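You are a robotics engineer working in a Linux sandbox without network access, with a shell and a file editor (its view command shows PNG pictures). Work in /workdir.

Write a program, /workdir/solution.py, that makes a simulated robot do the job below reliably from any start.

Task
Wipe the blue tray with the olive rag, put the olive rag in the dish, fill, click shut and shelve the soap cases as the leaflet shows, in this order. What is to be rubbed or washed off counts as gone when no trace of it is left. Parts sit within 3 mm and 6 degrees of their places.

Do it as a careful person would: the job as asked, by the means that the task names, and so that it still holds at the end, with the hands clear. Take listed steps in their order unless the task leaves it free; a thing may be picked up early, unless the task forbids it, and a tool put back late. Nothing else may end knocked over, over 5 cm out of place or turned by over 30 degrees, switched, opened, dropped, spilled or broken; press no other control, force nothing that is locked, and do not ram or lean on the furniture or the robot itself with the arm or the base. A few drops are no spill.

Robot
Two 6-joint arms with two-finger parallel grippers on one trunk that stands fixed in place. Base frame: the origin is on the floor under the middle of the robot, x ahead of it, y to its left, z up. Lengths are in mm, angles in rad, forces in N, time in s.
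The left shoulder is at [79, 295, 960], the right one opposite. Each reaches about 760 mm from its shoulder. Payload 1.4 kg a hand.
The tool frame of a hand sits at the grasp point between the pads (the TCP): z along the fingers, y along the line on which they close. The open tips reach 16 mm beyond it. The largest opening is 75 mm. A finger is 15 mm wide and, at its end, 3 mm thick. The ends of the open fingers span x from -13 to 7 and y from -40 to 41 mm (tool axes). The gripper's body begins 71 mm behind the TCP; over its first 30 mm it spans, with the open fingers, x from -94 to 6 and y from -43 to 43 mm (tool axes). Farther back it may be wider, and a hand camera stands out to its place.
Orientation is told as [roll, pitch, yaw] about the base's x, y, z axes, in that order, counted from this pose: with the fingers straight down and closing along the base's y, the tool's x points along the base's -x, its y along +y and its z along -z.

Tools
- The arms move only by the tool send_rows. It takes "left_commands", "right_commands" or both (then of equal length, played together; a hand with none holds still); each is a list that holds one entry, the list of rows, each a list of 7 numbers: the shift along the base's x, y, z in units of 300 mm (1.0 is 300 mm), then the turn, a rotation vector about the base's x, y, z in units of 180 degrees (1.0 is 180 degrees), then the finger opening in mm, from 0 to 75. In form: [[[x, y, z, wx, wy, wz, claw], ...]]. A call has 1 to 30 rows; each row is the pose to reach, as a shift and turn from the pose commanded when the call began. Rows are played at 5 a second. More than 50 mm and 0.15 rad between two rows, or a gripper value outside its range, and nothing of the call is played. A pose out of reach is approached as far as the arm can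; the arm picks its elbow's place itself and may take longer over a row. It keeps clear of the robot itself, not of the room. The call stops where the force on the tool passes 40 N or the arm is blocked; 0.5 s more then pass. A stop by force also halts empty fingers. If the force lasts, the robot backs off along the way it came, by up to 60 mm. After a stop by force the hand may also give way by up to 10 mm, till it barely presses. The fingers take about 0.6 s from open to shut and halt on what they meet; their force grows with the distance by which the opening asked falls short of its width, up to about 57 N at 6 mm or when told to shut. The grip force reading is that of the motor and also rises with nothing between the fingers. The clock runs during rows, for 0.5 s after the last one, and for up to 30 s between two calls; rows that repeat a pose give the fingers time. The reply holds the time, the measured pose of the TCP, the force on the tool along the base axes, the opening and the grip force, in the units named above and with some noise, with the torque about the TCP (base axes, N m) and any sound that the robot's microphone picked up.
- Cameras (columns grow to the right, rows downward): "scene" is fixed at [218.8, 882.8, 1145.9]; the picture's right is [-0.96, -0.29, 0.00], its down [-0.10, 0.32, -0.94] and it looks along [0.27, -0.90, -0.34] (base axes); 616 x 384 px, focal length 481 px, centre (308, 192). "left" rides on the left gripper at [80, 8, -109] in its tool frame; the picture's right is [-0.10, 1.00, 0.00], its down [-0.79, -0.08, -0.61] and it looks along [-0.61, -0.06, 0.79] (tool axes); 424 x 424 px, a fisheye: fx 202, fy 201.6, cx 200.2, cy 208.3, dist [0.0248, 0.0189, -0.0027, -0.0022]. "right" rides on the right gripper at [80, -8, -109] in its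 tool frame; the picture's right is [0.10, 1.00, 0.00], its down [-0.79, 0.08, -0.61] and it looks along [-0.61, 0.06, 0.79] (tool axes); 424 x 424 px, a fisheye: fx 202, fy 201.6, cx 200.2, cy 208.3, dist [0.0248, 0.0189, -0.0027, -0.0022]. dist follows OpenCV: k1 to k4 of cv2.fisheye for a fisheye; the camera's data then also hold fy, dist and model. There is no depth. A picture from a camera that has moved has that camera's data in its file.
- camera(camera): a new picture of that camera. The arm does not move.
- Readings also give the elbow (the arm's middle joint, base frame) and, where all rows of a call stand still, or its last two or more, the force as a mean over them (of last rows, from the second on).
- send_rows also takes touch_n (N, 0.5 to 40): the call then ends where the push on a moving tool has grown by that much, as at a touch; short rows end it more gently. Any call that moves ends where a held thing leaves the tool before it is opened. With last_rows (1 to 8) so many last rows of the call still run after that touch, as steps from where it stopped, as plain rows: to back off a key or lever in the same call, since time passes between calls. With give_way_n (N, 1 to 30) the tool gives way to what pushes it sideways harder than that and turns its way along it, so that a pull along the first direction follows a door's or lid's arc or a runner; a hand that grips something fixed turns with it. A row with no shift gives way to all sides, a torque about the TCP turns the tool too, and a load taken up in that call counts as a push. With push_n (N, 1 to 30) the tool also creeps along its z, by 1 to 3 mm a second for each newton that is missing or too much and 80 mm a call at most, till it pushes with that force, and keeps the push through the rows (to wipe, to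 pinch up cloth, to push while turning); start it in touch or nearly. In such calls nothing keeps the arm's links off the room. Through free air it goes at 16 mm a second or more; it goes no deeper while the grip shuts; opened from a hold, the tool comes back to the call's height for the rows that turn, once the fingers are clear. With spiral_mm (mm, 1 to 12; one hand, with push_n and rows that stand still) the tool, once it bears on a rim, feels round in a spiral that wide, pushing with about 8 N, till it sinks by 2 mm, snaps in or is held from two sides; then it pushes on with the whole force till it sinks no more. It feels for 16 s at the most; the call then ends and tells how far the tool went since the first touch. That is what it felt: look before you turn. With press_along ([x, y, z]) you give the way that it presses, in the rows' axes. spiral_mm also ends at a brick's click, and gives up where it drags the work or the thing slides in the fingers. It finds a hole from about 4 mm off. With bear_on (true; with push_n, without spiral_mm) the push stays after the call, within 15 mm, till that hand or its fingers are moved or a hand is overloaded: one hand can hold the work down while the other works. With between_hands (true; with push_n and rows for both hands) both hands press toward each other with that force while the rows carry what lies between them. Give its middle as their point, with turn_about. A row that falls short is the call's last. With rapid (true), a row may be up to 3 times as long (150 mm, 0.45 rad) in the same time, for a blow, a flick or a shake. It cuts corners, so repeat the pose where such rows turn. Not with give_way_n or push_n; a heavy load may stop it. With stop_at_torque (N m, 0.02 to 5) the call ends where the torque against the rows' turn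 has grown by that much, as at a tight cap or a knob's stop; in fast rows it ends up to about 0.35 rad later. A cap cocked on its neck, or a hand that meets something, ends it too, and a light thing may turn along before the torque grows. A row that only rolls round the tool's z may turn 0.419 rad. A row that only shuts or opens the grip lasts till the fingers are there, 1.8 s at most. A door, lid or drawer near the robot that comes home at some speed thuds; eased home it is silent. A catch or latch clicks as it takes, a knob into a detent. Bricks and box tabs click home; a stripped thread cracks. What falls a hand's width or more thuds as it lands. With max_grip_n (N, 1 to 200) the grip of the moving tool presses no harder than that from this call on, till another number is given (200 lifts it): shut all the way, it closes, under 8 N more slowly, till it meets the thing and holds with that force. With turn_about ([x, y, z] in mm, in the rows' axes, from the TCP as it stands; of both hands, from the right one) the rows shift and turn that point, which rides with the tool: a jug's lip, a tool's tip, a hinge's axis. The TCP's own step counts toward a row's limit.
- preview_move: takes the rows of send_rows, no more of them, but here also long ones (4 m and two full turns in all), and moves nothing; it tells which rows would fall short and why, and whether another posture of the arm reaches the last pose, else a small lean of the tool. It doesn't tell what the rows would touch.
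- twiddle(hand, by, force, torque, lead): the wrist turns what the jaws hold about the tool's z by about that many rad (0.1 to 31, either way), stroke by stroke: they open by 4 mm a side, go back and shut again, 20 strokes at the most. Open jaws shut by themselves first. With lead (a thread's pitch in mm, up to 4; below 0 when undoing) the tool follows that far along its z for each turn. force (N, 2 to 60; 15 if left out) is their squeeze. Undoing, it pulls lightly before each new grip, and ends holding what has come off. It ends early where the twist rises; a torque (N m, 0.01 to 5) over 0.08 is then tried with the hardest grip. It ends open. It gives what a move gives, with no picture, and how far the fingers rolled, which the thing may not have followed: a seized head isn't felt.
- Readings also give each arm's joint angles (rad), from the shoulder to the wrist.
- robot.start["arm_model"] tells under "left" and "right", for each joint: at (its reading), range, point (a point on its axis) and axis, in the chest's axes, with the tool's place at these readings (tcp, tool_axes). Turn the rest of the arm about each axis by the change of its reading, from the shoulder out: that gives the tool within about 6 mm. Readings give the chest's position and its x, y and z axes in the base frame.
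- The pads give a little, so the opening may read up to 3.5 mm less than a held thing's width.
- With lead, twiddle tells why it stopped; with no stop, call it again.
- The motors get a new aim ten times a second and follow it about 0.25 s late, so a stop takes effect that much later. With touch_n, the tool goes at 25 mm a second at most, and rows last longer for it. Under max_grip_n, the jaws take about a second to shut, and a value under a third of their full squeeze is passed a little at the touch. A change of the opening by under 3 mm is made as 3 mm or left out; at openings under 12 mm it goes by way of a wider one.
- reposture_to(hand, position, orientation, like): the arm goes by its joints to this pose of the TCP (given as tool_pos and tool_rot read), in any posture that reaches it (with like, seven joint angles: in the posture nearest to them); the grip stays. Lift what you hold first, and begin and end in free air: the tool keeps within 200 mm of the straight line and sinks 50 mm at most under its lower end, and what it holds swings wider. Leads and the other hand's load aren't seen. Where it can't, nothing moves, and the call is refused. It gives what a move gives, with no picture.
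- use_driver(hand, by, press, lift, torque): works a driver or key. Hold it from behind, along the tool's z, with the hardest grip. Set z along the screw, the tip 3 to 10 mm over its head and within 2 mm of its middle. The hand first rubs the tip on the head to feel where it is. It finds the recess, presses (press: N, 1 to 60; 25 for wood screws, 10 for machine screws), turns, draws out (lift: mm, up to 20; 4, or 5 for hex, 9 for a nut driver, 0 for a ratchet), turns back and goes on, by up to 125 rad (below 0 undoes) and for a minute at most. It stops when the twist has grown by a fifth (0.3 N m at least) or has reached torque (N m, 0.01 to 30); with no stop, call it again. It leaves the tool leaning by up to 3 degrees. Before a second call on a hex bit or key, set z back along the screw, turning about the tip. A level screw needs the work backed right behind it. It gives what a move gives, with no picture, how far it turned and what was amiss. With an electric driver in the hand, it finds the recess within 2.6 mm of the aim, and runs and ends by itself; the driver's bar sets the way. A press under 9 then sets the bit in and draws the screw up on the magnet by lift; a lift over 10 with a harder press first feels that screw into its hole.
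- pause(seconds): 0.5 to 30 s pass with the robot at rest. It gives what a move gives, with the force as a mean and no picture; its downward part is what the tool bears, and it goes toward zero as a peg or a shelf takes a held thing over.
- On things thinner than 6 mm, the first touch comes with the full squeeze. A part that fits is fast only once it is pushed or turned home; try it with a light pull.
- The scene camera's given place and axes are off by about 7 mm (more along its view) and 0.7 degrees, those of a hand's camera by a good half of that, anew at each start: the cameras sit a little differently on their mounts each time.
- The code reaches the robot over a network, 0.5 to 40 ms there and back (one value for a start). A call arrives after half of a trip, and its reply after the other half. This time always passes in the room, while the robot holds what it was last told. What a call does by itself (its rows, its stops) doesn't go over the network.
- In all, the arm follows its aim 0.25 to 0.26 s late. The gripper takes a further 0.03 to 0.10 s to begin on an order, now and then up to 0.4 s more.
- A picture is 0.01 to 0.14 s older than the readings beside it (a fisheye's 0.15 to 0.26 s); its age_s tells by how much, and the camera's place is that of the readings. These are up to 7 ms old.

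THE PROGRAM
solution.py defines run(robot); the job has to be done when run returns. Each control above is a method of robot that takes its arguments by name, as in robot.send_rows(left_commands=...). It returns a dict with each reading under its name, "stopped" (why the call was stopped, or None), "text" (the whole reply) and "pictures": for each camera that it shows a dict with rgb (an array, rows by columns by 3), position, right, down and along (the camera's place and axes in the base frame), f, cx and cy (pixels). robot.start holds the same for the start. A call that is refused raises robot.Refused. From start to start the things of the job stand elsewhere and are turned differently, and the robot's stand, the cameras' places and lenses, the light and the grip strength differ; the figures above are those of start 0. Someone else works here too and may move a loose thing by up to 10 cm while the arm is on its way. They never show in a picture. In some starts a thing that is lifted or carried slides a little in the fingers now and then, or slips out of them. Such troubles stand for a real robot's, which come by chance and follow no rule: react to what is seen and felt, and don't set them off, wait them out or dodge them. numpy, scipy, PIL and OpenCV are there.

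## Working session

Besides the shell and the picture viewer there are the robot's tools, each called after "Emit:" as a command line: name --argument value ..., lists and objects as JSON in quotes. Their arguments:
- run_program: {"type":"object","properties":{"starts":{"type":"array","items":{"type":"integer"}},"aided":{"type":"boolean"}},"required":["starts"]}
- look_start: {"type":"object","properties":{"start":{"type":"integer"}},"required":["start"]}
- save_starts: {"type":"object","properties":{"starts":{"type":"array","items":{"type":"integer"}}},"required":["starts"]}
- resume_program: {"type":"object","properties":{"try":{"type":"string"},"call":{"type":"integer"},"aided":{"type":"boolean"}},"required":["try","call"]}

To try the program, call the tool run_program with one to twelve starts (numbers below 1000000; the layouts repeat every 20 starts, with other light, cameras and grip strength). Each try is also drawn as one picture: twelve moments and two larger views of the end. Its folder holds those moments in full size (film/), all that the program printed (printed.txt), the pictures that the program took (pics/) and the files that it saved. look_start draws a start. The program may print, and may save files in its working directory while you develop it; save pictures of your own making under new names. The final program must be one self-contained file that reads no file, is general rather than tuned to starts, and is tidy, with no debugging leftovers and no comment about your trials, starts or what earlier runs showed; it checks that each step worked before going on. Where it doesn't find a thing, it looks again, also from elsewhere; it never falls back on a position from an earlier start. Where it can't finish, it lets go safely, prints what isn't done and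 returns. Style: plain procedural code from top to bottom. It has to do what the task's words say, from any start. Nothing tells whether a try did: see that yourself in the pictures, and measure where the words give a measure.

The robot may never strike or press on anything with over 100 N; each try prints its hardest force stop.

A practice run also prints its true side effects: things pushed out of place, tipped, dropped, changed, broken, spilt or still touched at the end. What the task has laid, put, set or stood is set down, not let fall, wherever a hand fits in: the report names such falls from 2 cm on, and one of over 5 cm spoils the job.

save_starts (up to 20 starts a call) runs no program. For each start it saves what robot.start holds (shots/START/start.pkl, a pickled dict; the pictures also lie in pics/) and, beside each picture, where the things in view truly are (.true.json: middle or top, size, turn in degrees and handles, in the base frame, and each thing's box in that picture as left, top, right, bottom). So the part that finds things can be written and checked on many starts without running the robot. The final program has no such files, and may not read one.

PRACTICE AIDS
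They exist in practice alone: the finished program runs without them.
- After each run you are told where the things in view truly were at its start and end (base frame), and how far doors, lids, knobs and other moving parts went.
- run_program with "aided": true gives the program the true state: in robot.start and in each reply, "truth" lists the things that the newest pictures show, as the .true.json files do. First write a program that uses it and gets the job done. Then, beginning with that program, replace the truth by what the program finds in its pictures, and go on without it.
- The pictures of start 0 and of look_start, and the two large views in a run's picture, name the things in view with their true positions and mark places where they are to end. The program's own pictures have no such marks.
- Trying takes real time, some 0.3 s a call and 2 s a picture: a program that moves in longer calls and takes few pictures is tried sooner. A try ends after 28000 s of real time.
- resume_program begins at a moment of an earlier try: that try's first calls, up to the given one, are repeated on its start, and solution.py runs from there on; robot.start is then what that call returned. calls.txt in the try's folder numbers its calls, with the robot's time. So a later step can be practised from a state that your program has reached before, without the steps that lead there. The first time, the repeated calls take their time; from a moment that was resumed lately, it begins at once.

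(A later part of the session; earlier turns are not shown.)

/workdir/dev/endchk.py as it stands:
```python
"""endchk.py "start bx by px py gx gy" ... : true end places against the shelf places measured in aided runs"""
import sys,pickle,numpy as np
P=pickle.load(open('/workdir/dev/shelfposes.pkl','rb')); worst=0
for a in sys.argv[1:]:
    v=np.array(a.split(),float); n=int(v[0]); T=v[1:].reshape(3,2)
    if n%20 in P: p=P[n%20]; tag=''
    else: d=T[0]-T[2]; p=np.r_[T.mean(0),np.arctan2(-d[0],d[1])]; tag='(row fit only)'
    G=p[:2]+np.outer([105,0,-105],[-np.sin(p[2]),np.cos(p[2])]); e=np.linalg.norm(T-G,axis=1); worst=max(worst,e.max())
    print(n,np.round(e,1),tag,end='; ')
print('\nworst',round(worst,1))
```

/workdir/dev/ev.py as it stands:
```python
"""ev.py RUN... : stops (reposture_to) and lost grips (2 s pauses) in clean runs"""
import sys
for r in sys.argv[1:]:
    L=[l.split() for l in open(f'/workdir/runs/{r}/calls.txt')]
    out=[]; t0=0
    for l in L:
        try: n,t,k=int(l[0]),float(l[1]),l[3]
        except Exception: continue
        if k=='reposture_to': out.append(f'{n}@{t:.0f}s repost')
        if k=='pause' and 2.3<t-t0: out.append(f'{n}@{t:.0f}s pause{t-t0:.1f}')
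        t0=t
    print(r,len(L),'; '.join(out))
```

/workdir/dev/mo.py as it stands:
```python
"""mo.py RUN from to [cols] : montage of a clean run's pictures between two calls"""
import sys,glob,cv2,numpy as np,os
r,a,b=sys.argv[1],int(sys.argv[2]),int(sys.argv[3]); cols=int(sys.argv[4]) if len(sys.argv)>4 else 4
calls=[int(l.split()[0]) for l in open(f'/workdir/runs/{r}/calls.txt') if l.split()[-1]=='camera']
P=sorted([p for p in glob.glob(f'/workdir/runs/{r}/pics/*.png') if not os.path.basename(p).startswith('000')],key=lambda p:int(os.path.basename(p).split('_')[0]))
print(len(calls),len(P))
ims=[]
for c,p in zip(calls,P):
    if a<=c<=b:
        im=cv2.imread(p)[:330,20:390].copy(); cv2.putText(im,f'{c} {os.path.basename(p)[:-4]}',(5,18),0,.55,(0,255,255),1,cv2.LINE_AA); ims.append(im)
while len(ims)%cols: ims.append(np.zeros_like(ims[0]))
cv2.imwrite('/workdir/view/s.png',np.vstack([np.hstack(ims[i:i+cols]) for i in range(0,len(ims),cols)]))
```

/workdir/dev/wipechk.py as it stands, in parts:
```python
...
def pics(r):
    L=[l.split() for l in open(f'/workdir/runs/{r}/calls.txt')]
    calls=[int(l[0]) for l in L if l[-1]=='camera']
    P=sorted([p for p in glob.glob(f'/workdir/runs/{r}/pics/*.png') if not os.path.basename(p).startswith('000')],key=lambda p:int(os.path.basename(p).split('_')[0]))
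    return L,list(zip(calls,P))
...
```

Emit:
run_program --starts '[300,303,308,309,310,312,314,316,317,319]'

```text
start 300: the program ran to its end; ended at 1122 s after 993 calls; force stops 0; side effects: none; picture: runs/036_start300/film.png
truly, at the start (base frame, mm): olive rag middle [446.0, 371.0, 745.0], its own corners [[513.0, 446.0, 742.0], [503.0, 298.0, 745.0], [470.0, 293.0, 741.0], [499.0, 435.0, 756.0]], 54% lying open; blue tray middle [434.0, 10.0, 748.0], turned -113.0 degrees; dish top [653.0, 313.0, 744.0], turned -111.0 degrees; white guest soap middle [545.0, -314.0, 750.0], turned -77.0 degrees; pink tray middle [492.0, 117.0, 748.0], turned -125.0 degrees; yellow guest soap middle [555.0, -438.0, 750.0], turned -80.0 degrees; green tray middle [474.0, 217.0, 748.0], turned -81.0 degrees; purple guest soap middle [633.0, -234.0, 750.0], turned -68.0 degrees; patterned lid middle [405.0, -124.0, 752.0], turned -85.0 degrees; patterned lid middle [435.0, -215.0, 752.0], turned -98.0 degrees; patterned lid middle [417.0, -332.0, 752.0], turned -58.0 degrees
truly, at the end (base frame, mm): olive rag middle [654.0, 307.0, 751.0], its own corners [[737.0, 355.0, 745.0], [700.0, 234.0, 749.0], [670.0, 234.0, 748.0], [718.0, 353.0, 759.0]], 51% lying open; blue tray middle [605.0, 101.0, 784.0], turned -90.0 degrees; dish top [653.0, 313.0, 744.0], turned -111.0 degrees; pink tray middle [606.0, -3.0, 784.0], turned -90.0 degrees; green tray middle [602.0, -109.0, 784.0], turned -90.0 degrees; patterned lid middle [605.0, 101.0, 798.0], turned -90.0 degrees; patterned lid middle [606.0, -3.0, 798.0], turned -90.0 degrees; patterned lid middle [602.0, -109.0, 798.0], turned -90.0 degrees; enamel dish middle [653.0, 313.0, 754.0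], turned -111.0 degrees
The job is done.

start 303: the program ran to its end; ended at 969 s after 820 calls; force stops 0; side effects: none; picture: runs/036_start303/film.png
truly, at the start (base frame, mm): olive rag middle [372.0, 436.0, 745.0], its own corners [[430.0, 518.0, 742.0], [437.0, 370.0, 745.0], [405.0, 362.0, 741.0], [417.0, 506.0, 756.0]], 54% lying open; blue tray middle [394.0, 49.0, 748.0], turned -100.0 degrees; dish top [635.0, 442.0, 744.0], turned -79.0 degrees; white guest soap middle [650.0, -244.0, 750.0], turned -103.0 degrees; pink tray middle [427.0, 161.0, 748.0], turned -86.0 degrees; yellow guest soap middle [537.0, -211.0, 750.0], turned -95.0 degrees; green tray middle [435.0, 313.0, 748.0], turned -66.0 degrees; purple guest soap middle [649.0, -124.0, 750.0], turned -82.0 degrees; patterned lid middle [419.0, -46.0, 752.0], turned -85.0 degrees; patterned lid middle [399.0, -150.0, 752.0], turned -60.0 degrees; patterned lid middle [415.0, -247.0, 752.0], turned -81.0 degrees; enamel dish middle [635.0, 442.0, 754.0], turned -79.0 degrees
truly, at the end (base frame, mm): olive rag middle [640.0, 441.0, 752.0], its own corners [[704.0, 510.0, 758.0], [705.0, 387.0, 748.0], [671.0, 373.0, 746.0], [695.0, 498.0, 759.0]], 50% lying open; blue tray middle [561.0, 186.0, 784.0], turned -84.0 degrees; dish top [635.0, 442.0, 744.0], turned -79.0 degrees; pink tray middle [572.0, 83.0, 784.0], turned -83.0 degrees; green tray middle [583.0, -21.0, 784.0], turned -84.0 degrees; patterned lid middle [561.0, 186.0, 798.0], turned -84.0 degrees; patterned lid middle [572.0, 83.0, 798.0], turned -84.0 degrees; patterned lid middle [583.0, -21.0, 798.0], turned -83.0 degrees; enamel dish middle [635.0, 442.0, 754.0], turned -79.0 degrees
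The job is done.

start 308: the program ran to its end; ended at 985 s after 854 calls; force stops 0; side effects: none; picture: runs/036_start308/film.png
truly, at the start (base frame, mm): olive rag middle [425.0, 389.0, 745.0], its own corners [[488.0, 467.0, 742.0], [485.0, 319.0, 745.0], [453.0, 313.0, 741.0], [474.0, 455.0, 756.0]], 54% lying open; blue tray middle [452.0, 34.0, 748.0], turned -87.0 degrees; dish top [655.0, 377.0, 744.0], turned -116.0 degrees; white guest soap middle [543.0, -240.0, 750.0], turned -83.0 degrees; pink tray middle [393.0, 115.0, 748.0], turned -72.0 degrees; yellow guest soap middle [505.0, -384.0, 750.0], turned -94.0 degrees; green tray middle [471.0, 252.0, 748.0], turned -121.0 degrees; purple guest soap middle [679.0, -258.0, 750.0], turned -86.0 degrees; patterned lid middle [393.0, -58.0, 752.0], turned -82.0 degrees; patterned lid middle [419.0, -159.0, 752.0], turned -103.0 degrees; patterned lid middle [409.0, -269.0, 752.0], turned -102.0 degrees; enamel dish middle [655.0, 377.0, 754.0], turned -116.0 degrees
truly, at the end (base frame, mm): olive rag middle [660.0, 372.0, 752.0], its own corners [[742.0, 420.0, 746.0], [704.0, 299.0, 749.0], [676.0, 300.0, 745.0], [723.0, 419.0, 758.0]], 48% lying open; blue tray middle [597.0, 127.0, 784.0], turned -88.0 degrees; dish top [655.0, 377.0, 744.0], turned -116.0 degrees; pink tray middle [602.0, 23.0, 784.0], turned -88.0 degrees; green tray middle [606.0, -82.0, 784.0], turned -87.0 degrees; patterned lid middle [597.0, 127.0, 798.0], turned -88.0 degrees; patterned lid middle [602.0, 23.0, 798.0], turned -88.0 degrees; patterned lid middle [606.0, -82.0, 798.0], turned -87.0 degrees; enamel dish middle [655.0, 377.0, 754.0], turned -116.0 degrees
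The job is done.

start 309: the program ran to its end; ended at 751 s after 631 calls; force stops 0; side effects: none; picture: runs/036_start309/film.png
truly, at the start (base frame, mm): olive rag middle [429.0, 370.0, 745.0], its own corners [[499.0, 443.0, 742.0], [485.0, 296.0, 745.0], [452.0, 292.0, 741.0], [484.0, 433.0, 756.0]], 54% lying open; blue tray middle [408.0, -45.0, 748.0], turned -81.0 degrees; dish top [603.0, 334.0, 744.0], turned -93.0 degrees; white guest soap middle [495.0, -240.0, 750.0], turned -99.0 degrees; pink tray middle [365.0, 121.0, 748.0], turned -100.0 degrees; yellow guest soap middle [503.0, -433.0, 750.0], turned -107.0 degrees; green tray middle [390.0, 226.0, 748.0], turned -118.0 degrees; purple guest soap middle [689.0, -239.0, 750.0], turned -69.0 degrees; patterned lid middle [438.0, -146.0, 752.0], turned -88.0 degrees; patterned lid middle [366.0, -238.0, 752.0], turned -102.0 degrees; patterned lid middle [350.0, -355.0, 752.0], turned -97.0 degrees
truly, at the end (base frame, mm): olive rag middle [598.0, 328.0, 752.0], its own corners [[679.0, 382.0, 746.0], [643.0, 255.0, 749.0], [609.0, 255.0, 745.0], [663.0, 371.0, 756.0]], 48% lying open; blue tray middle [580.0, 96.0, 784.0], turned -92.0 degrees; dish top [603.0, 334.0, 744.0], turned -93.0 degrees; pink tray middle [579.0, -9.0, 784.0], turned -91.0 degrees; green tray middle [574.0, -114.0, 784.0], turned -92.0 degrees; patterned lid middle [580.0, 96.0, 798.0], turned -91.0 degrees; patterned lid middle [579.0, -9.0, 798.0], turned -91.0 degrees; patterned lid middle [574.0, -114.0, 798.0], turned -92.0 degrees; enamel dish middle [603.0, 334.0, 754.0], turned -93.0 degrees
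The job is done.

start 310: the program ran to its end; ended at 862 s after 735 calls; force stops 0; side effects: none; picture: runs/036_start310/film.png
truly, at the start (base frame, mm): olive rag middle [397.0, 415.0, 745.0], its own corners [[458.0, 495.0, 742.0], [460.0, 347.0, 745.0], [427.0, 339.0, 741.0], [445.0, 483.0, 756.0]], 54% lying open; blue tray middle [412.0, 59.0, 748.0], turned -79.0 degrees; dish top [603.0, 418.0, 744.0], turned -62.0 degrees; white guest soap middle [646.0, -296.0, 750.0], turned -81.0 degrees; pink tray middle [429.0, 160.0, 748.0], turned -98.0 degrees; yellow guest soap middle [508.0, -371.0, 750.0], turned -78.0 degrees; green tray middle [406.0, 251.0, 748.0], turned -84.0 degrees; purple guest soap middle [644.0, -201.0, 750.0], turned -83.0 degrees; patterned lid middle [424.0, -79.0, 752.0], turned -80.0 degrees; patterned lid middle [482.0, -165.0, 752.0], turned -90.0 degrees; patterned lid middle [486.0, -254.0, 752.0], turned -82.0 degrees; enamel dish middle [603.0, 418.0, 754.0], turned -62.0 degrees
truly, at the end (base frame, mm): olive rag middle [602.0, 417.0, 751.0], its own corners [[658.0, 487.0, 763.0], [669.0, 363.0, 749.0], [633.0, 349.0, 745.0], [653.0, 477.0, 755.0]], 50% lying open; blue tray middle [575.0, 159.0, 784.0], turned -87.0 degrees; dish top [603.0, 418.0, 744.0], turned -62.0 degrees; pink tray middle [584.0, 54.0, 784.0], turned -86.0 degrees; green tray middle [589.0, -52.0, 784.0], turned -86.0 degrees; patterned lid middle [589.0, -52.0, 798.0], turned -86.0 degrees; patterned lid middle [575.0, 159.0, 798.0], turned -86.0 degrees; patterned lid middle [584.0, 54.0, 798.0], turned -86.0 degrees; enamel dish middle [603.0, 418.0, 754.0], turned -62.0 degrees
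The job is done.

start 312: the program ran to its end; ended at 896 s after 774 calls; force stops 0; side effects: none; picture: runs/036_start312/film.png
truly, at the start (base frame, mm): olive rag middle [399.0, 406.0, 745.0], its own corners [[460.0, 486.0, 742.0], [462.0, 338.0, 745.0], [429.0, 330.0, 741.0], [447.0, 474.0, 756.0]], 54% lying open; blue tray middle [444.0, 20.0, 748.0], turned -56.0 degrees; dish top [594.0, 394.0, 744.0], turned -90.0 degrees; white guest soap middle [541.0, -236.0, 750.0], turned -85.0 degrees; pink tray middle [376.0, 124.0, 748.0], turned -67.0 degrees; yellow guest soap middle [606.0, -364.0, 750.0], turned -67.0 degrees; green tray middle [409.0, 282.0, 748.0], turned -90.0 degrees; purple guest soap middle [550.0, -155.0, 750.0], turned -58.0 degrees; patterned lid middle [456.0, -78.0, 752.0], turned -77.0 degrees; patterned lid middle [393.0, -199.0, 752.0], turned -80.0 degrees; patterned lid middle [430.0, -318.0, 752.0], turned -71.0 degrees; enamel dish middle [594.0, 394.0, 754.0], turned -90.0 degrees
truly, at the end (base frame, mm): olive rag middle [595.0, 388.0, 754.0], its own corners [[667.0, 452.0, 746.0], [638.0, 335.0, 771.0], [621.0, 319.0, 756.0], [652.0, 440.0, 756.0]], 46% lying open; blue tray middle [578.0, 150.0, 784.0], turned -86.0 degrees; dish top [594.0, 394.0, 744.0], turned -90.0 degrees; pink tray middle [586.0, 45.0, 784.0], turned -86.0 degrees; green tray middle [594.0, -60.0, 784.0], turned -86.0 degrees; patterned lid middle [578.0, 150.0, 798.0], turned -86.0 degrees; patterned lid middle [586.0, 45.0, 798.0], turned -86.0 degrees; patterned lid middle [594.0, -60.0, 798.0], turned -86.0 degrees; enamel dish middle [594.0, 394.0, 754.0], turned -90.0 degrees
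The job is done.

start 314: the program ran to its end; ended at 819 s after 685 calls; force stops 0; side effects: none; picture: runs/036_start314/film.png
truly, at the start (base frame, mm): olive rag middle [455.0, 378.0, 745.0], its own corners [[522.0, 453.0, 742.0], [512.0, 306.0, 745.0], [479.0, 301.0, 741.0], [508.0, 443.0, 756.0]], 54% lying open; blue tray middle [439.0, -6.0, 748.0], turned -56.0 degrees; dish top [723.0, 347.0, 744.0], turned -91.0 degrees; white guest soap middle [549.0, -276.0, 750.0], turned -72.0 degrees; pink tray middle [468.0, 127.0, 748.0], turned -111.0 degrees; yellow guest soap middle [614.0, -367.0, 750.0], turned -102.0 degrees; green tray middle [533.0, 249.0, 748.0], turned -115.0 degrees; purple guest soap middle [641.0, -286.0, 750.0], turned -91.0 degrees; patterned lid middle [469.0, -141.0, 752.0], turned -96.0 degrees; patterned lid middle [403.0, -221.0, 752.0], turned -92.0 degrees; patterned lid middle [447.0, -370.0, 752.0], turned -122.0 degrees
truly, at the end (base frame, mm): olive rag middle [728.0, 355.0, 752.0], its own corners [[805.0, 408.0, 756.0], [781.0, 290.0, 749.0], [748.0, 283.0, 747.0], [787.0, 405.0, 757.0]], 49% lying open; blue tray middle [612.0, 109.0, 784.0], turned -91.0 degrees; dish top [723.0, 347.0, 744.0], turned -91.0 degrees; pink tray middle [612.0, 3.0, 784.0], turned -91.0 degrees; green tray middle [610.0, -101.0, 784.0], turned 90.0 degrees; patterned lid middle [612.0, 109.0, 798.0], turned -90.0 degrees; patterned lid middle [612.0, 3.0, 798.0], turned -90.0 degrees; patterned lid middle [610.0, -101.0, 798.0], turned -90.0 degrees
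The job is done.

start 316: the program ran to its end; ended at 755 s after 657 calls; force stops 0; side effects: none; picture: runs/036_start316/film.png
truly, at the start (base frame, mm): olive rag middle [453.0, 353.0, 745.0], its own corners [[522.0, 427.0, 742.0], [509.0, 279.0, 745.0], [476.0, 275.0, 741.0], [508.0, 416.0, 756.0]], 54% lying open; blue tray middle [477.0, -32.0, 748.0], turned -121.0 degrees; dish top [722.0, 252.0, 744.0], turned -62.0 degrees; white guest soap middle [597.0, -382.0, 750.0], turned -115.0 degrees; pink tray middle [409.0, 96.0, 748.0], turned -93.0 degrees; yellow guest soap middle [530.0, -276.0, 750.0], turned -136.0 degrees; green tray middle [432.0, 219.0, 748.0], turned -86.0 degrees; purple guest soap middle [675.0, -284.0, 750.0], turned -70.0 degrees; patterned lid middle [488.0, -127.0, 752.0], turned -92.0 degrees; patterned lid middle [386.0, -236.0, 752.0], turned -101.0 degrees; patterned lid middle [395.0, -352.0, 752.0], turned -130.0 degrees
truly, at the end (base frame, mm): olive rag middle [730.0, 250.0, 753.0], its own corners [[797.0, 281.0, 773.0], [772.0, 177.0, 754.0], [740.0, 177.0, 747.0], [793.0, 285.0, 761.0]], 49% lying open; blue tray middle [607.0, 79.0, 784.0], turned -92.0 degrees; dish top [722.0, 252.0, 744.0], turned -62.0 degrees; pink tray middle [604.0, -25.0, 784.0], turned -92.0 degrees; green tray middle [600.0, -130.0, 784.0], turned 89.0 degrees; patterned lid middle [607.0, 79.0, 798.0], turned -92.0 degrees; patterned lid middle [604.0, -25.0, 798.0], turned -91.0 degrees; patterned lid middle [600.0, -130.0, 798.0], turned -91.0 degrees
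The job is done.

start 317: the program ran to its end; ended at 843 s after 729 calls; force stops 0; side effects: none; picture: runs/036_start317/film.png
truly, at the start (base frame, mm): olive rag middle [422.0, 363.0, 745.0], its own corners [[488.0, 440.0, 742.0], [481.0, 292.0, 745.0], [449.0, 287.0, 741.0], [474.0, 429.0, 756.0]], 54% lying open; blue tray middle [490.0, -32.0, 748.0], turned -108.0 degrees; dish top [587.0, 314.0, 744.0], turned -95.0 degrees; white guest soap middle [533.0, -277.0, 750.0], turned -88.0 degrees; pink tray middle [374.0, 90.0, 748.0], turned -96.0 degrees; yellow guest soap middle [616.0, -387.0, 750.0], turned -86.0 degrees; green tray middle [378.0, 211.0, 748.0], turned -47.0 degrees; purple guest soap middle [680.0, -279.0, 750.0], turned -97.0 degrees; patterned lid middle [413.0, -127.0, 752.0], turned -95.0 degrees; patterned lid middle [417.0, -243.0, 752.0], turned -93.0 degrees; patterned lid middle [388.0, -345.0, 752.0], turned -95.0 degrees; enamel dish middle [587.0, 314.0, 754.0], turned -95.0 degrees
truly, at the end (base frame, mm): olive rag middle [587.0, 309.0, 753.0], its own corners [[669.0, 346.0, 745.0], [635.0, 242.0, 749.0], [604.0, 241.0, 747.0], [647.0, 357.0, 768.0]], 47% lying open; blue tray middle [587.0, 98.0, 784.0], turned -89.0 degrees; dish top [587.0, 314.0, 744.0], turned -95.0 degrees; pink tray middle [589.0, -8.0, 784.0], turned -89.0 degrees; green tray middle [591.0, -112.0, 784.0], turned -88.0 degrees; patterned lid middle [587.0, 98.0, 798.0], turned -89.0 degrees; patterned lid middle [589.0, -8.0, 798.0], turned -89.0 degrees; patterned lid middle [591.0, -112.0, 798.0], turned -89.0 degrees; enamel dish middle [587.0, 314.0, 754.0], turned -95.0 degrees
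The job is done.

start 319: the program ran to its end; ended at 798 s after 654 calls; force stops 0; side effects: none; picture: runs/036_start319/film.png
truly, at the start (base frame, mm): olive rag middle [419.0, 381.0, 745.0], its own corners [[486.0, 457.0, 742.0], [476.0, 309.0, 745.0], [443.0, 304.0, 741.0], [472.0, 446.0, 756.0]], 54% lying open; blue tray middle [379.0, -17.0, 748.0], turned -74.0 degrees; dish top [586.0, 330.0, 744.0], turned -90.0 degrees; white guest soap middle [505.0, -255.0, 750.0], turned -52.0 degrees; pink tray middle [403.0, 137.0, 748.0], turned -79.0 degrees; yellow guest soap middle [512.0, -427.0, 750.0], turned -63.0 degrees; green tray middle [406.0, 247.0, 748.0], turned -63.0 degrees; purple guest soap middle [647.0, -212.0, 750.0], turned -83.0 degrees; patterned lid middle [428.0, -113.0, 752.0], turned -107.0 degrees; patterned lid middle [383.0, -207.0, 752.0], turned -91.0 degrees; patterned lid middle [360.0, -318.0, 752.0], turned -102.0 degrees; enamel dish middle [586.0, 330.0, 754.0], turned -90.0 degrees
truly, at the end (base frame, mm): olive rag middle [586.0, 329.0, 751.0], its own corners [[666.0, 385.0, 746.0], [639.0, 261.0, 749.0], [609.0, 259.0, 747.0], [649.0, 375.0, 757.0]], 51% lying open; blue tray middle [578.0, 112.0, 784.0], turned -90.0 degrees; dish top [586.0, 330.0, 744.0], turned -90.0 degrees; pink tray middle [579.0, 8.0, 784.0], turned -90.0 degrees; green tray middle [578.0, -99.0, 784.0], turned -90.0 degrees; patterned lid middle [578.0, 112.0, 798.0], turned -90.0 degrees; patterned lid middle [579.0, 8.0, 798.0], turned -90.0 degrees; patterned lid middle [578.0, -99.0, 798.0], turned -90.0 degrees; enamel dish middle [586.0, 330.0, 754.0], turned -90.0 degrees
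The job is done.
```

```bash
cd /workdir; python3 dev/endchk.py "304 588 178 600 73 611 -31" "301 596 148 602 44 606 -62" "313 595 110 593 5 591 -101" "302 598 88 598 -17 597 -122" "305 601 22 589 -82 577 -186" "306 616 34 605 -70 594 -175" "307 585 62 580 -42 575 -148" "311 618 100 614 -4 609 -110" "315 596 57 592 -48 586 -154" "318 618 67 613 -39 609 -144"
python3 dev/endchk.py "300 605 101 606 -3 602 -109" "303 561 186 572 83 583 -21" "308 597 127 602 23 606 -82" "309 580 96 579 -9 574 -114" "310 575 159 584 54 589 -52" "312 578 150 586 45 594 -60" "314 612 109 612 3 610 -101" "316 607 79 604 -25 600 -130" "317 587 98 589 -8 591 -112" "319 578 112 579 8 578 -99"
python3 dev/ev.py $(ls runs | grep -E '^03[56]_')
for r in runs/03[56]_*; do echo $r: $(cat $r/printed.txt); done
ls runs/036_start300; head -20 runs/036_start300/calls.txt
```

```text
304 [0.9 1.  2.1] ; 301 [1.  0.4 1.1] ; 313 [0.5 1.  1.7] ; 302 [1.5 0.6 0.5] ; 305 [0.1 0.5 0.9] ; 306 [0.2 0.6 1.1] ; 307 [0.2 0.8 0.4] ; 311 [0.6 1.  1.4] ; 315 [0.5 0.7 0.9] (row fit only); 318 [0.8 0.5 0.5] (row fit only); 
worst 2.1
300 [0.5 1.7 2.1] ; 303 [0.3 1.2 1.7] ; 308 [0.4 0.7 0.4] ; 309 [1.5 1.1 0.6] ; 310 [1.7 0.9 2. ] ; 312 [1.3 0.5 0.2] ; 314 [1.4 0.5 1.4] ; 316 [1.5 0.5 1.4] ; 317 [0.9 1.5 0.8] ; 319 [0.9 1.1 1.1] ; 
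worst 2.1
035_start301 759 166@218s repost; 170@222s pause2.5
035_start302 959 284@360s repost; 289@366s pause2.6
035_start304 850 
035_start305 709 
035_start306 863 
035_start307 703 
035_start311 752 
035_start313 728 
035_start315 860 
035_start318 694 217@271s pause2.8
036_start300 993 163@228s repost; 166@232s pause2.6
036_start303 820 
036_start308 854 
036_start309 631 
036_start310 735 
036_start312 774 
036_start314 685 
036_start316 657 
036_start317 729 
036_start319 654 
runs/035_start301: The job is done.
runs/035_start302: The job is done.
runs/035_start304: The job is done.
runs/035_start305: The job is done.
runs/035_start306: The job is done.
runs/035_start307: The job is done.
runs/035_start311: The job is done.
runs/035_start313: The job is done.
runs/035_start315: The job is done.
runs/035_start318: The job is done.
runs/036_start300: The job is done.
runs/036_start303: The job is done.
runs/036_start308: The job is done.
runs/036_start309: The job is done.
runs/036_start310: The job is done.
runs/036_start312: The job is done.
runs/036_start314: The job is done.
runs/036_start316: The job is done.
runs/036_start317: The job is done.
runs/036_start319: The job is done.
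calls.txt
film
film.png
pics
printed.txt
solution.py
1 1.6 s send_rows
2 4.1 s send_rows
3 5.1 s pause
4 5.1 s camera
5 9.5 s send_rows
6 10.5 s pause
7 10.5 s camera
8 15.4 s send_rows
9 16.4 s pause
10 16.4 s camera
11 21.9 s send_rows
12 22.9 s pause
13 22.9 s camera
14 25.8 s send_rows
15 26.9 s send_rows
16 29.2 s send_rows
17 30.2 s pause
18 30.2 s camera
19 36.5 s send_rows
20 37.5 s pause
```

```bash
cd /workdir/dev; python3 wipechk.py $(ls ../runs | grep -E '^03[56]_') && cp ../view/s.png ../view/wipe_v3.png; python3 soapchk.py $(ls ../runs | grep -E '^03[56]_') && cp ../view/s.png ../view/soap_v3.png && cp ../view/s2.png ../view/shelf_v3.png
```

```text
(no output)
```

View /workdir/view/wipe_v3.png

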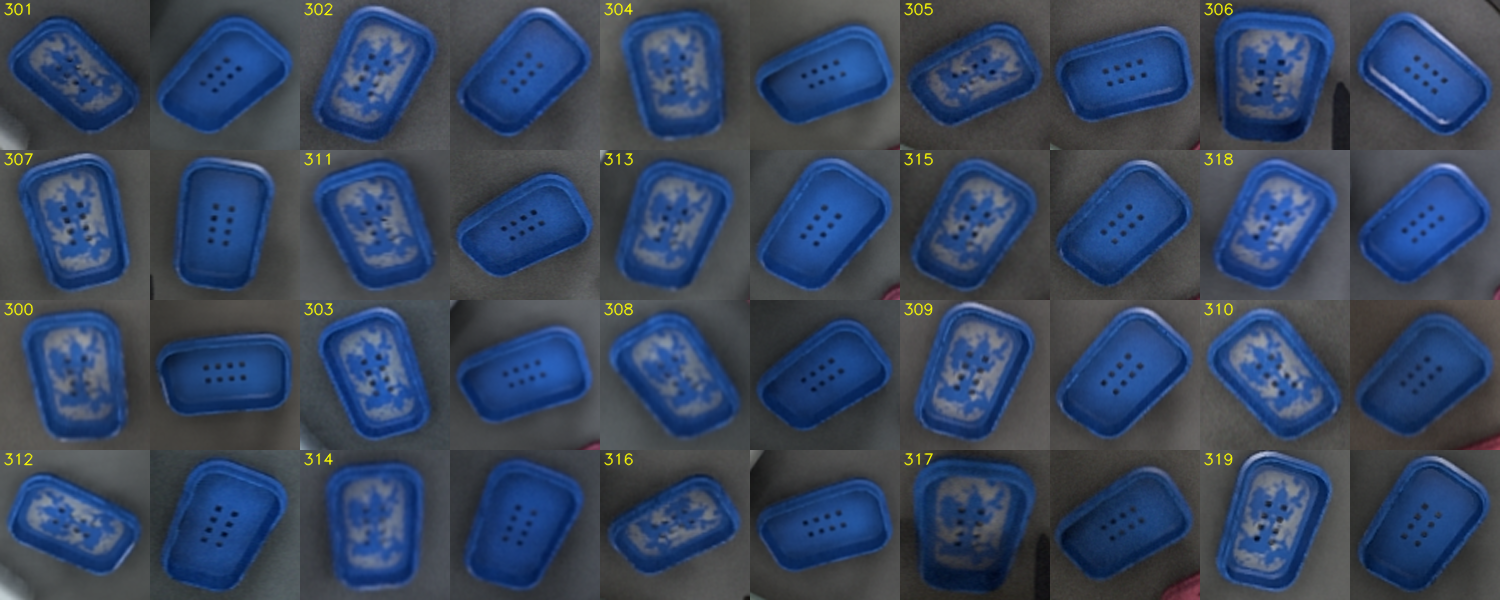

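View /workdir/view/soap_v3.png

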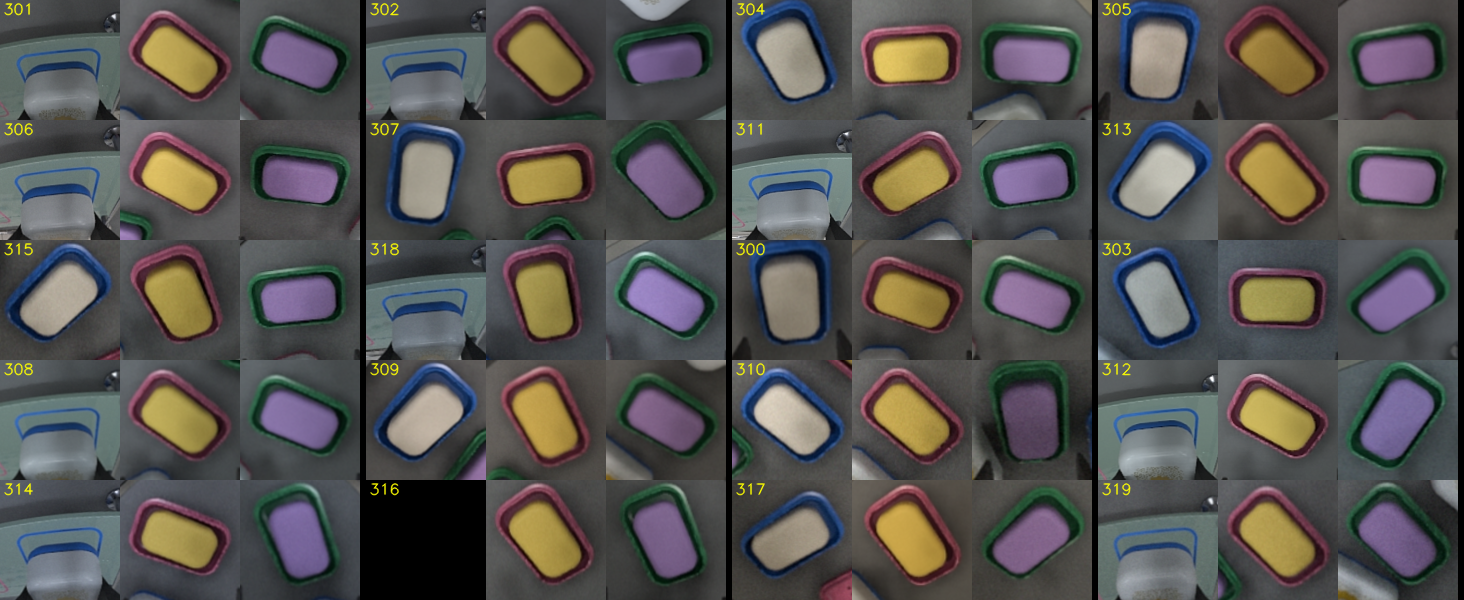

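View /workdir/view/shelf_v3.png

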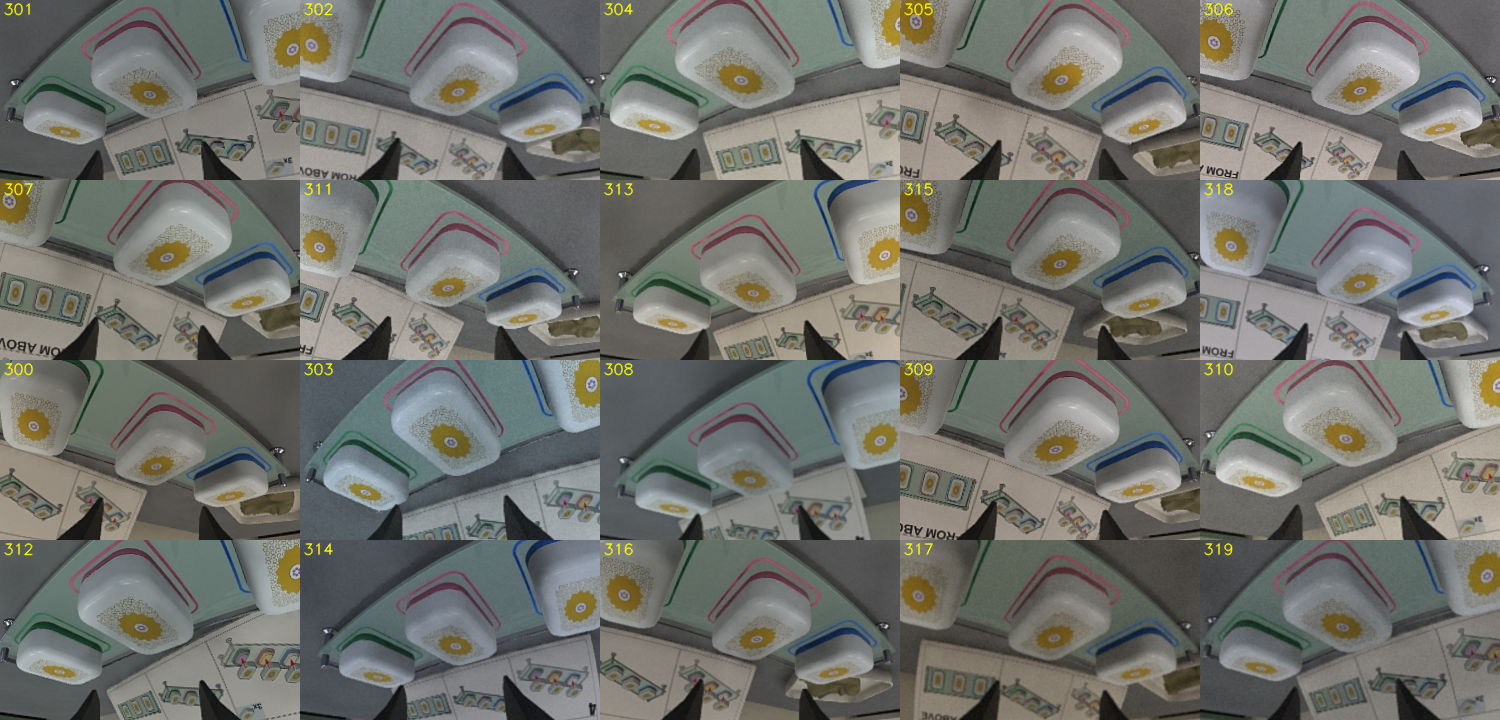

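```bash
cd /workdir/dev; cat > bluechk.py <<'E'
from wipechk import *
ims=[]
for r in sys.argv[1:]:
    L,P=pics(r); best=np.zeros((140,140,3),np.uint8); bc=0
    for c,p in P:
        if c>.66*len(L): break
        im=cv2.imread(p); h=cv2.cvtColor(cv2.blur(im,(2,2)),cv2.COLOR_BGR2HSV)
        m=np.uint8((h[...,0]>=98)&(h[...,0]<=122)&(h[...,1]>80)&(h[...,2]>15))
        s=cv2.morphologyEx(np.uint8((h[...,1]<85)&(h[...,2]>80)),cv2.MORPH_OPEN,np.ones((7,7)))
        n,lab,st,cen=cv2.connectedComponentsWithStats(s)
        for i in range(1,n):
            if not(800<st[i,4]<5000 and abs(cen[i][0]-200)<70 and 70<cen[i][1]<190): continue
            o=np.uint8(lab==i); ring=cv2.dilate(o,np.ones((13,13)))>cv2.dilate(o,np.ones((5,5)))
            if m[ring].mean()>.7:
                z=int(max(st[i,2:4])*.85); best=cv2.resize(cv2.getRectSubPix(im,(2*z,2*z),tuple(map(float,cen[i]))),(140,140),interpolation=cv2.INTER_CUBIC); bc=c
    cv2.putText(best,f'{r[-3:]} c{bc}',(3,14),0,.5,(0,255,255),1,cv2.LINE_AA); ims.append(best)
while len(ims)%10: ims.append(np.zeros_like(ims[0]))
cv2.imwrite('/workdir/view/blue_v3.png',np.vstack([np.hstack(ims[i:i+10]) for i in range(0,len(ims),10)]))
E
python3 bluechk.py $(ls ../runs | grep -E '^03[56]_')
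cd ..; python3 dev/mo.py 035_start301 150 185 5; cp view/s.png view/slip301.png
python3 dev/mo.py 035_start302 268 305 5; cp view/s.png view/slip302.png
python3 dev/mo.py 036_start300 148 182 5; cp view/s.png view/slip300.png
python3 dev/mo.py 035_start318 203 232 5; cp view/s.png view/slip318.png; sed -n 205,225p runs/035_start318/calls.txt
```

```text
157 157
203 203
214 214
148 148
205 252.9 s camera
206 254.2 s send_rows
207 258.7 s send_rows
208 260.3 s send_rows
209 261.3 s pause
210 261.3 s camera
211 263.5 s send_rows
212 264.5 s pause
213 264.5 s camera
214 267.3 s send_rows
215 268.3 s pause
216 268.3 s camera
217 271.1 s pause
218 271.1 s camera
219 273.7 s send_rows
220 274.6 s send_rows
221 275.7 s send_rows
222 277.6 s send_rows
223 278.6 s pause
224 278.7 s camera
225 280.2 s send_rows
```

View /workdir/view/blue_v3.png

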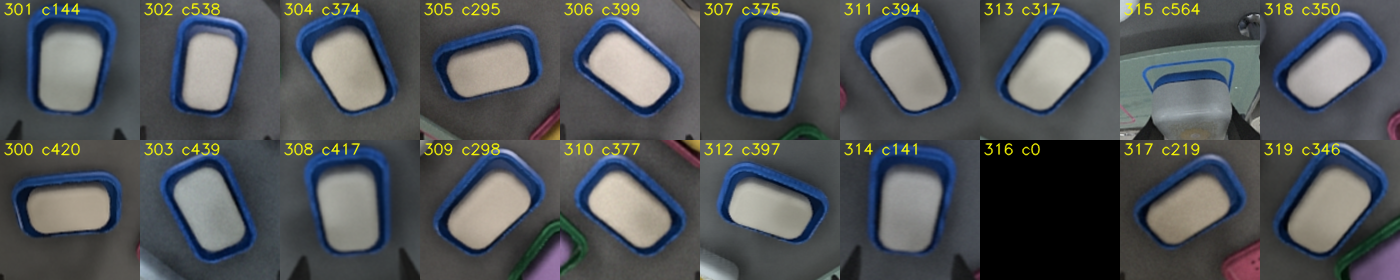

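View /workdir/view/slip301.png

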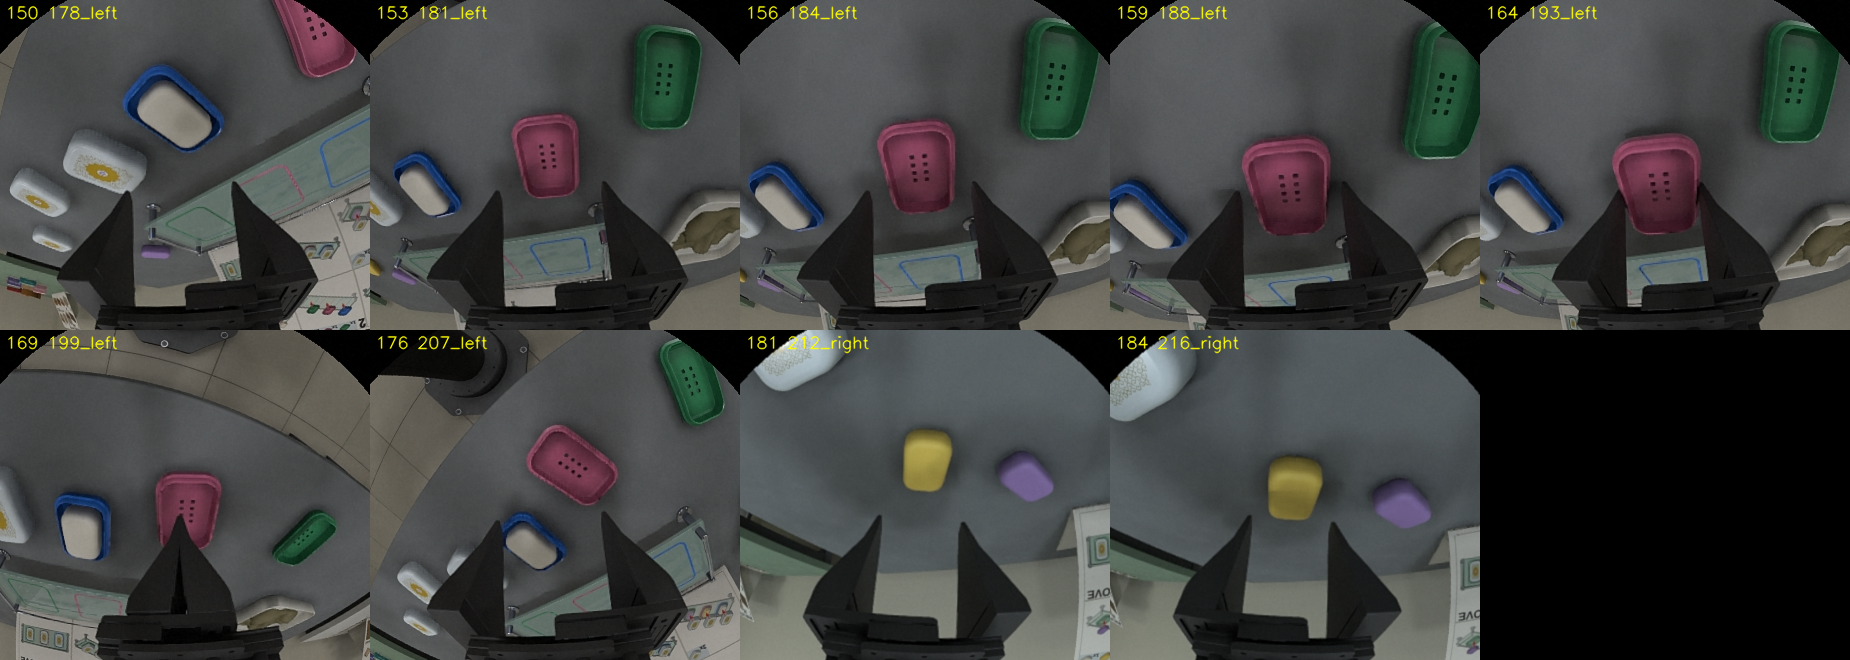

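View /workdir/view/slip302.png

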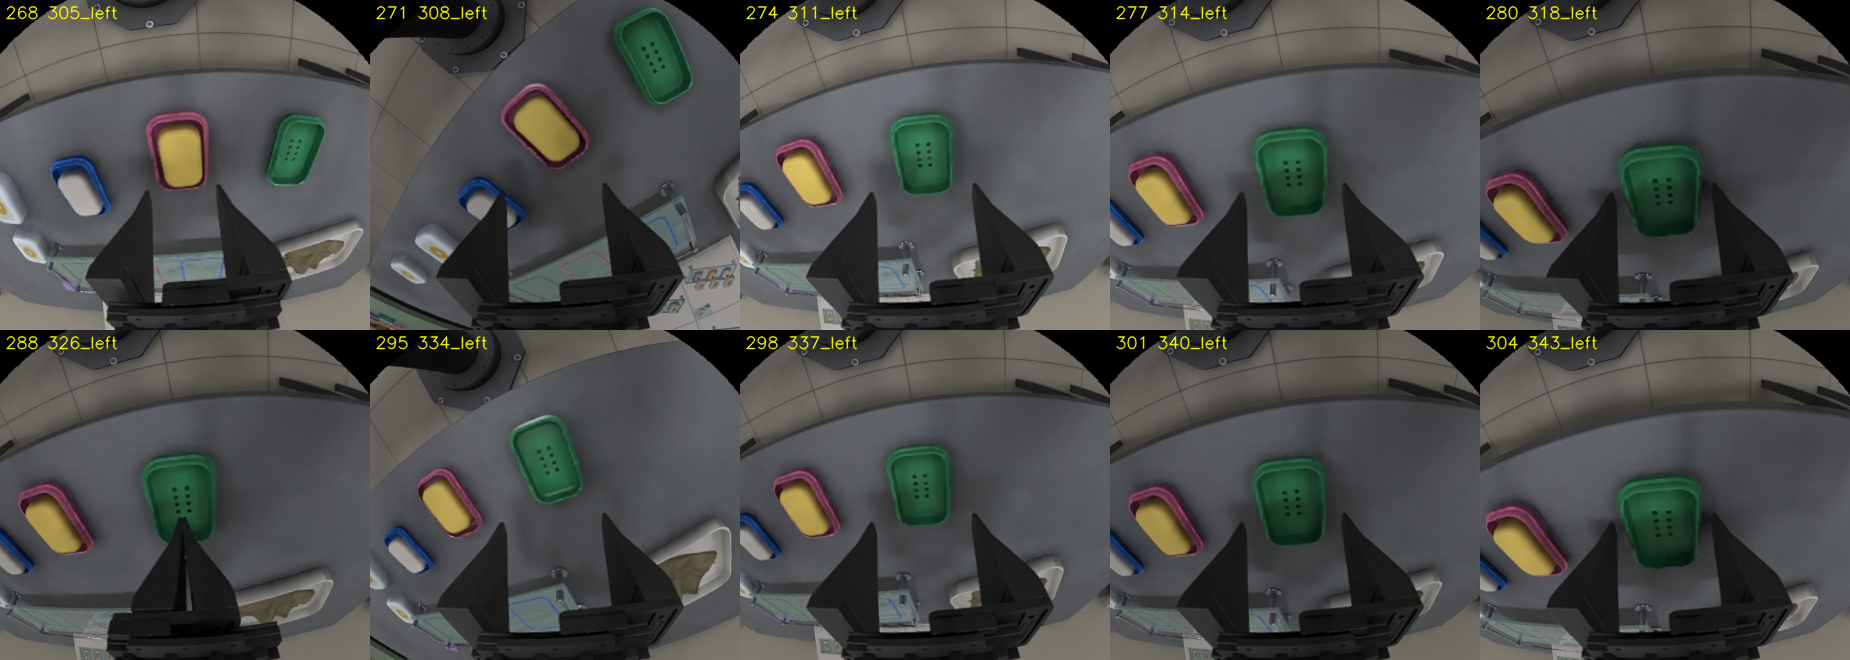

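View /workdir/view/slip300.png

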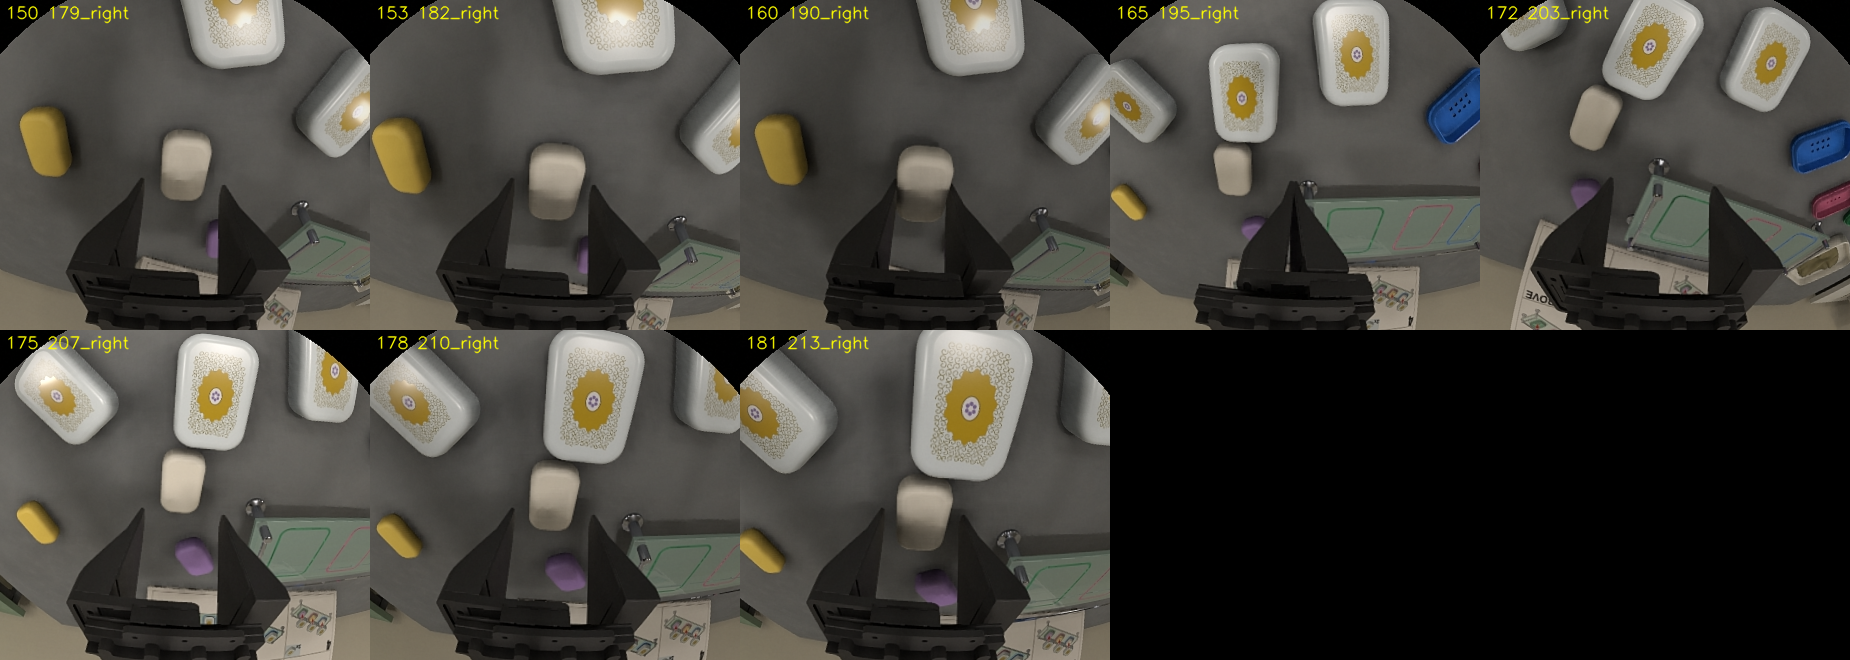

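View /workdir/view/slip318.png

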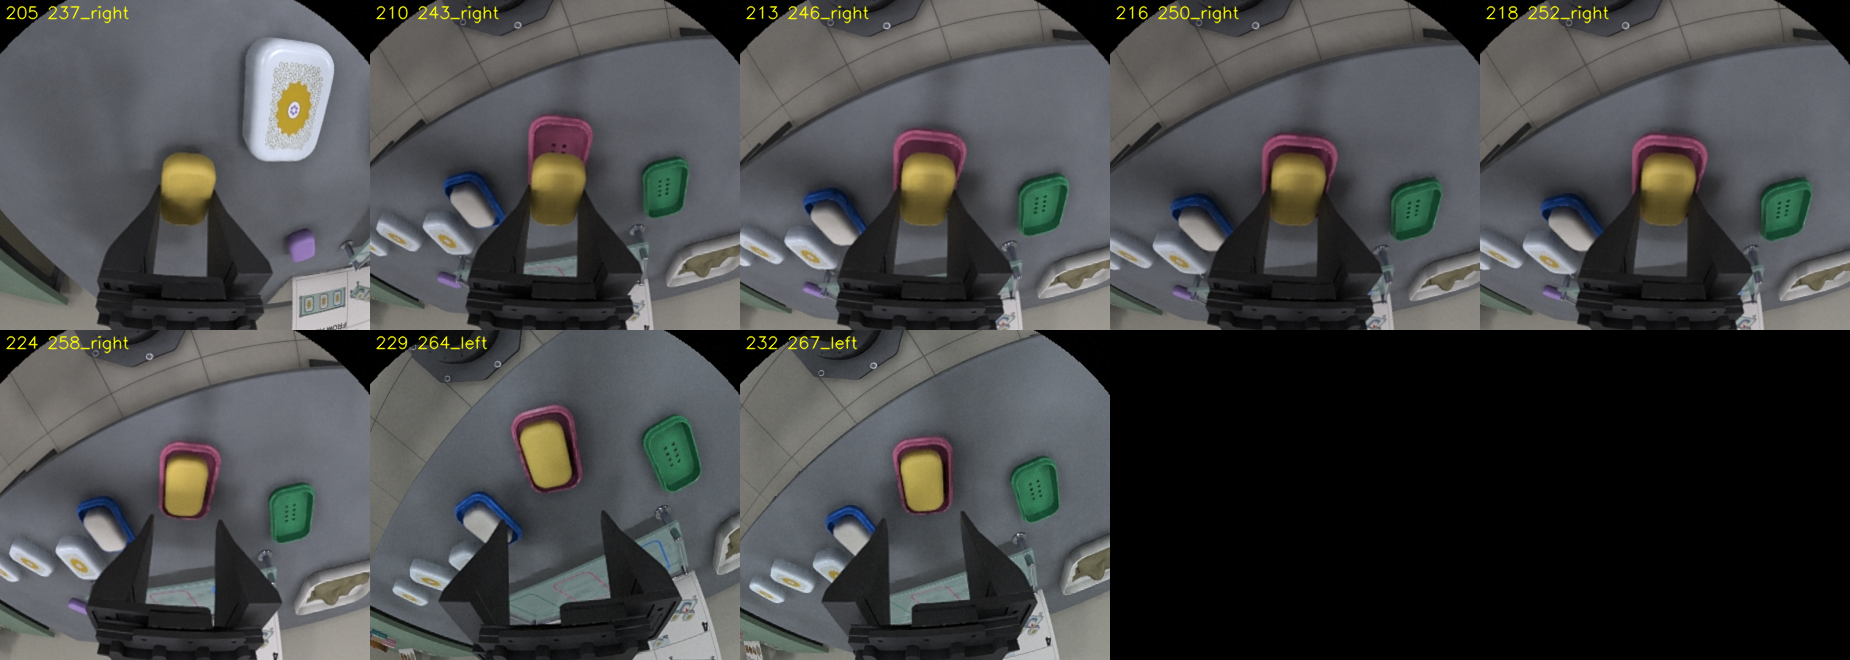

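```bash
cd /workdir; python3 dev/mo.py 036_start316 262 300 5; cp view/s.png view/c316.png; ls runs/036_start300/film; python3 - <<'E'
import cv2,glob,numpy as np
ims=[]
for r in sorted(glob.glob('/workdir/runs/03[56]_*')):
    f=sorted(glob.glob(r+'/film/*'))
    im=cv2.imread(r+'/film.png'); 
print(im.shape,[ (x.split('/')[-1],cv2.imread(x).shape) for x in f if x.endswith(('png','jpg'))])
E
```

```text
148 148
00_0s.png
01_37s.png
02_83s.png
03_122s.png
04_174s.png
05_272s.png
06_375s.png
07_574s.png
08_676s.png
09_793s.png
10_975s.png
11_1122s.png
(1000, 1280, 3) [('00_0s.png', (400, 640, 3)), ('01_35s.png', (400, 640, 3)), ('02_61s.png', (400, 640, 3)), ('03_95s.png', (400, 640, 3)), ('04_136s.png', (400, 640, 3)), ('05_200s.png', (400, 640, 3)), ('06_250s.png', (400, 640, 3)), ('07_347s.png', (400, 640, 3)), ('08_476s.png', (400, 640, 3)), ('09_621s.png', (400, 640, 3)), ('10_690s.png', (400, 640, 3)), ('11_798s.png', (400, 640, 3))]
```

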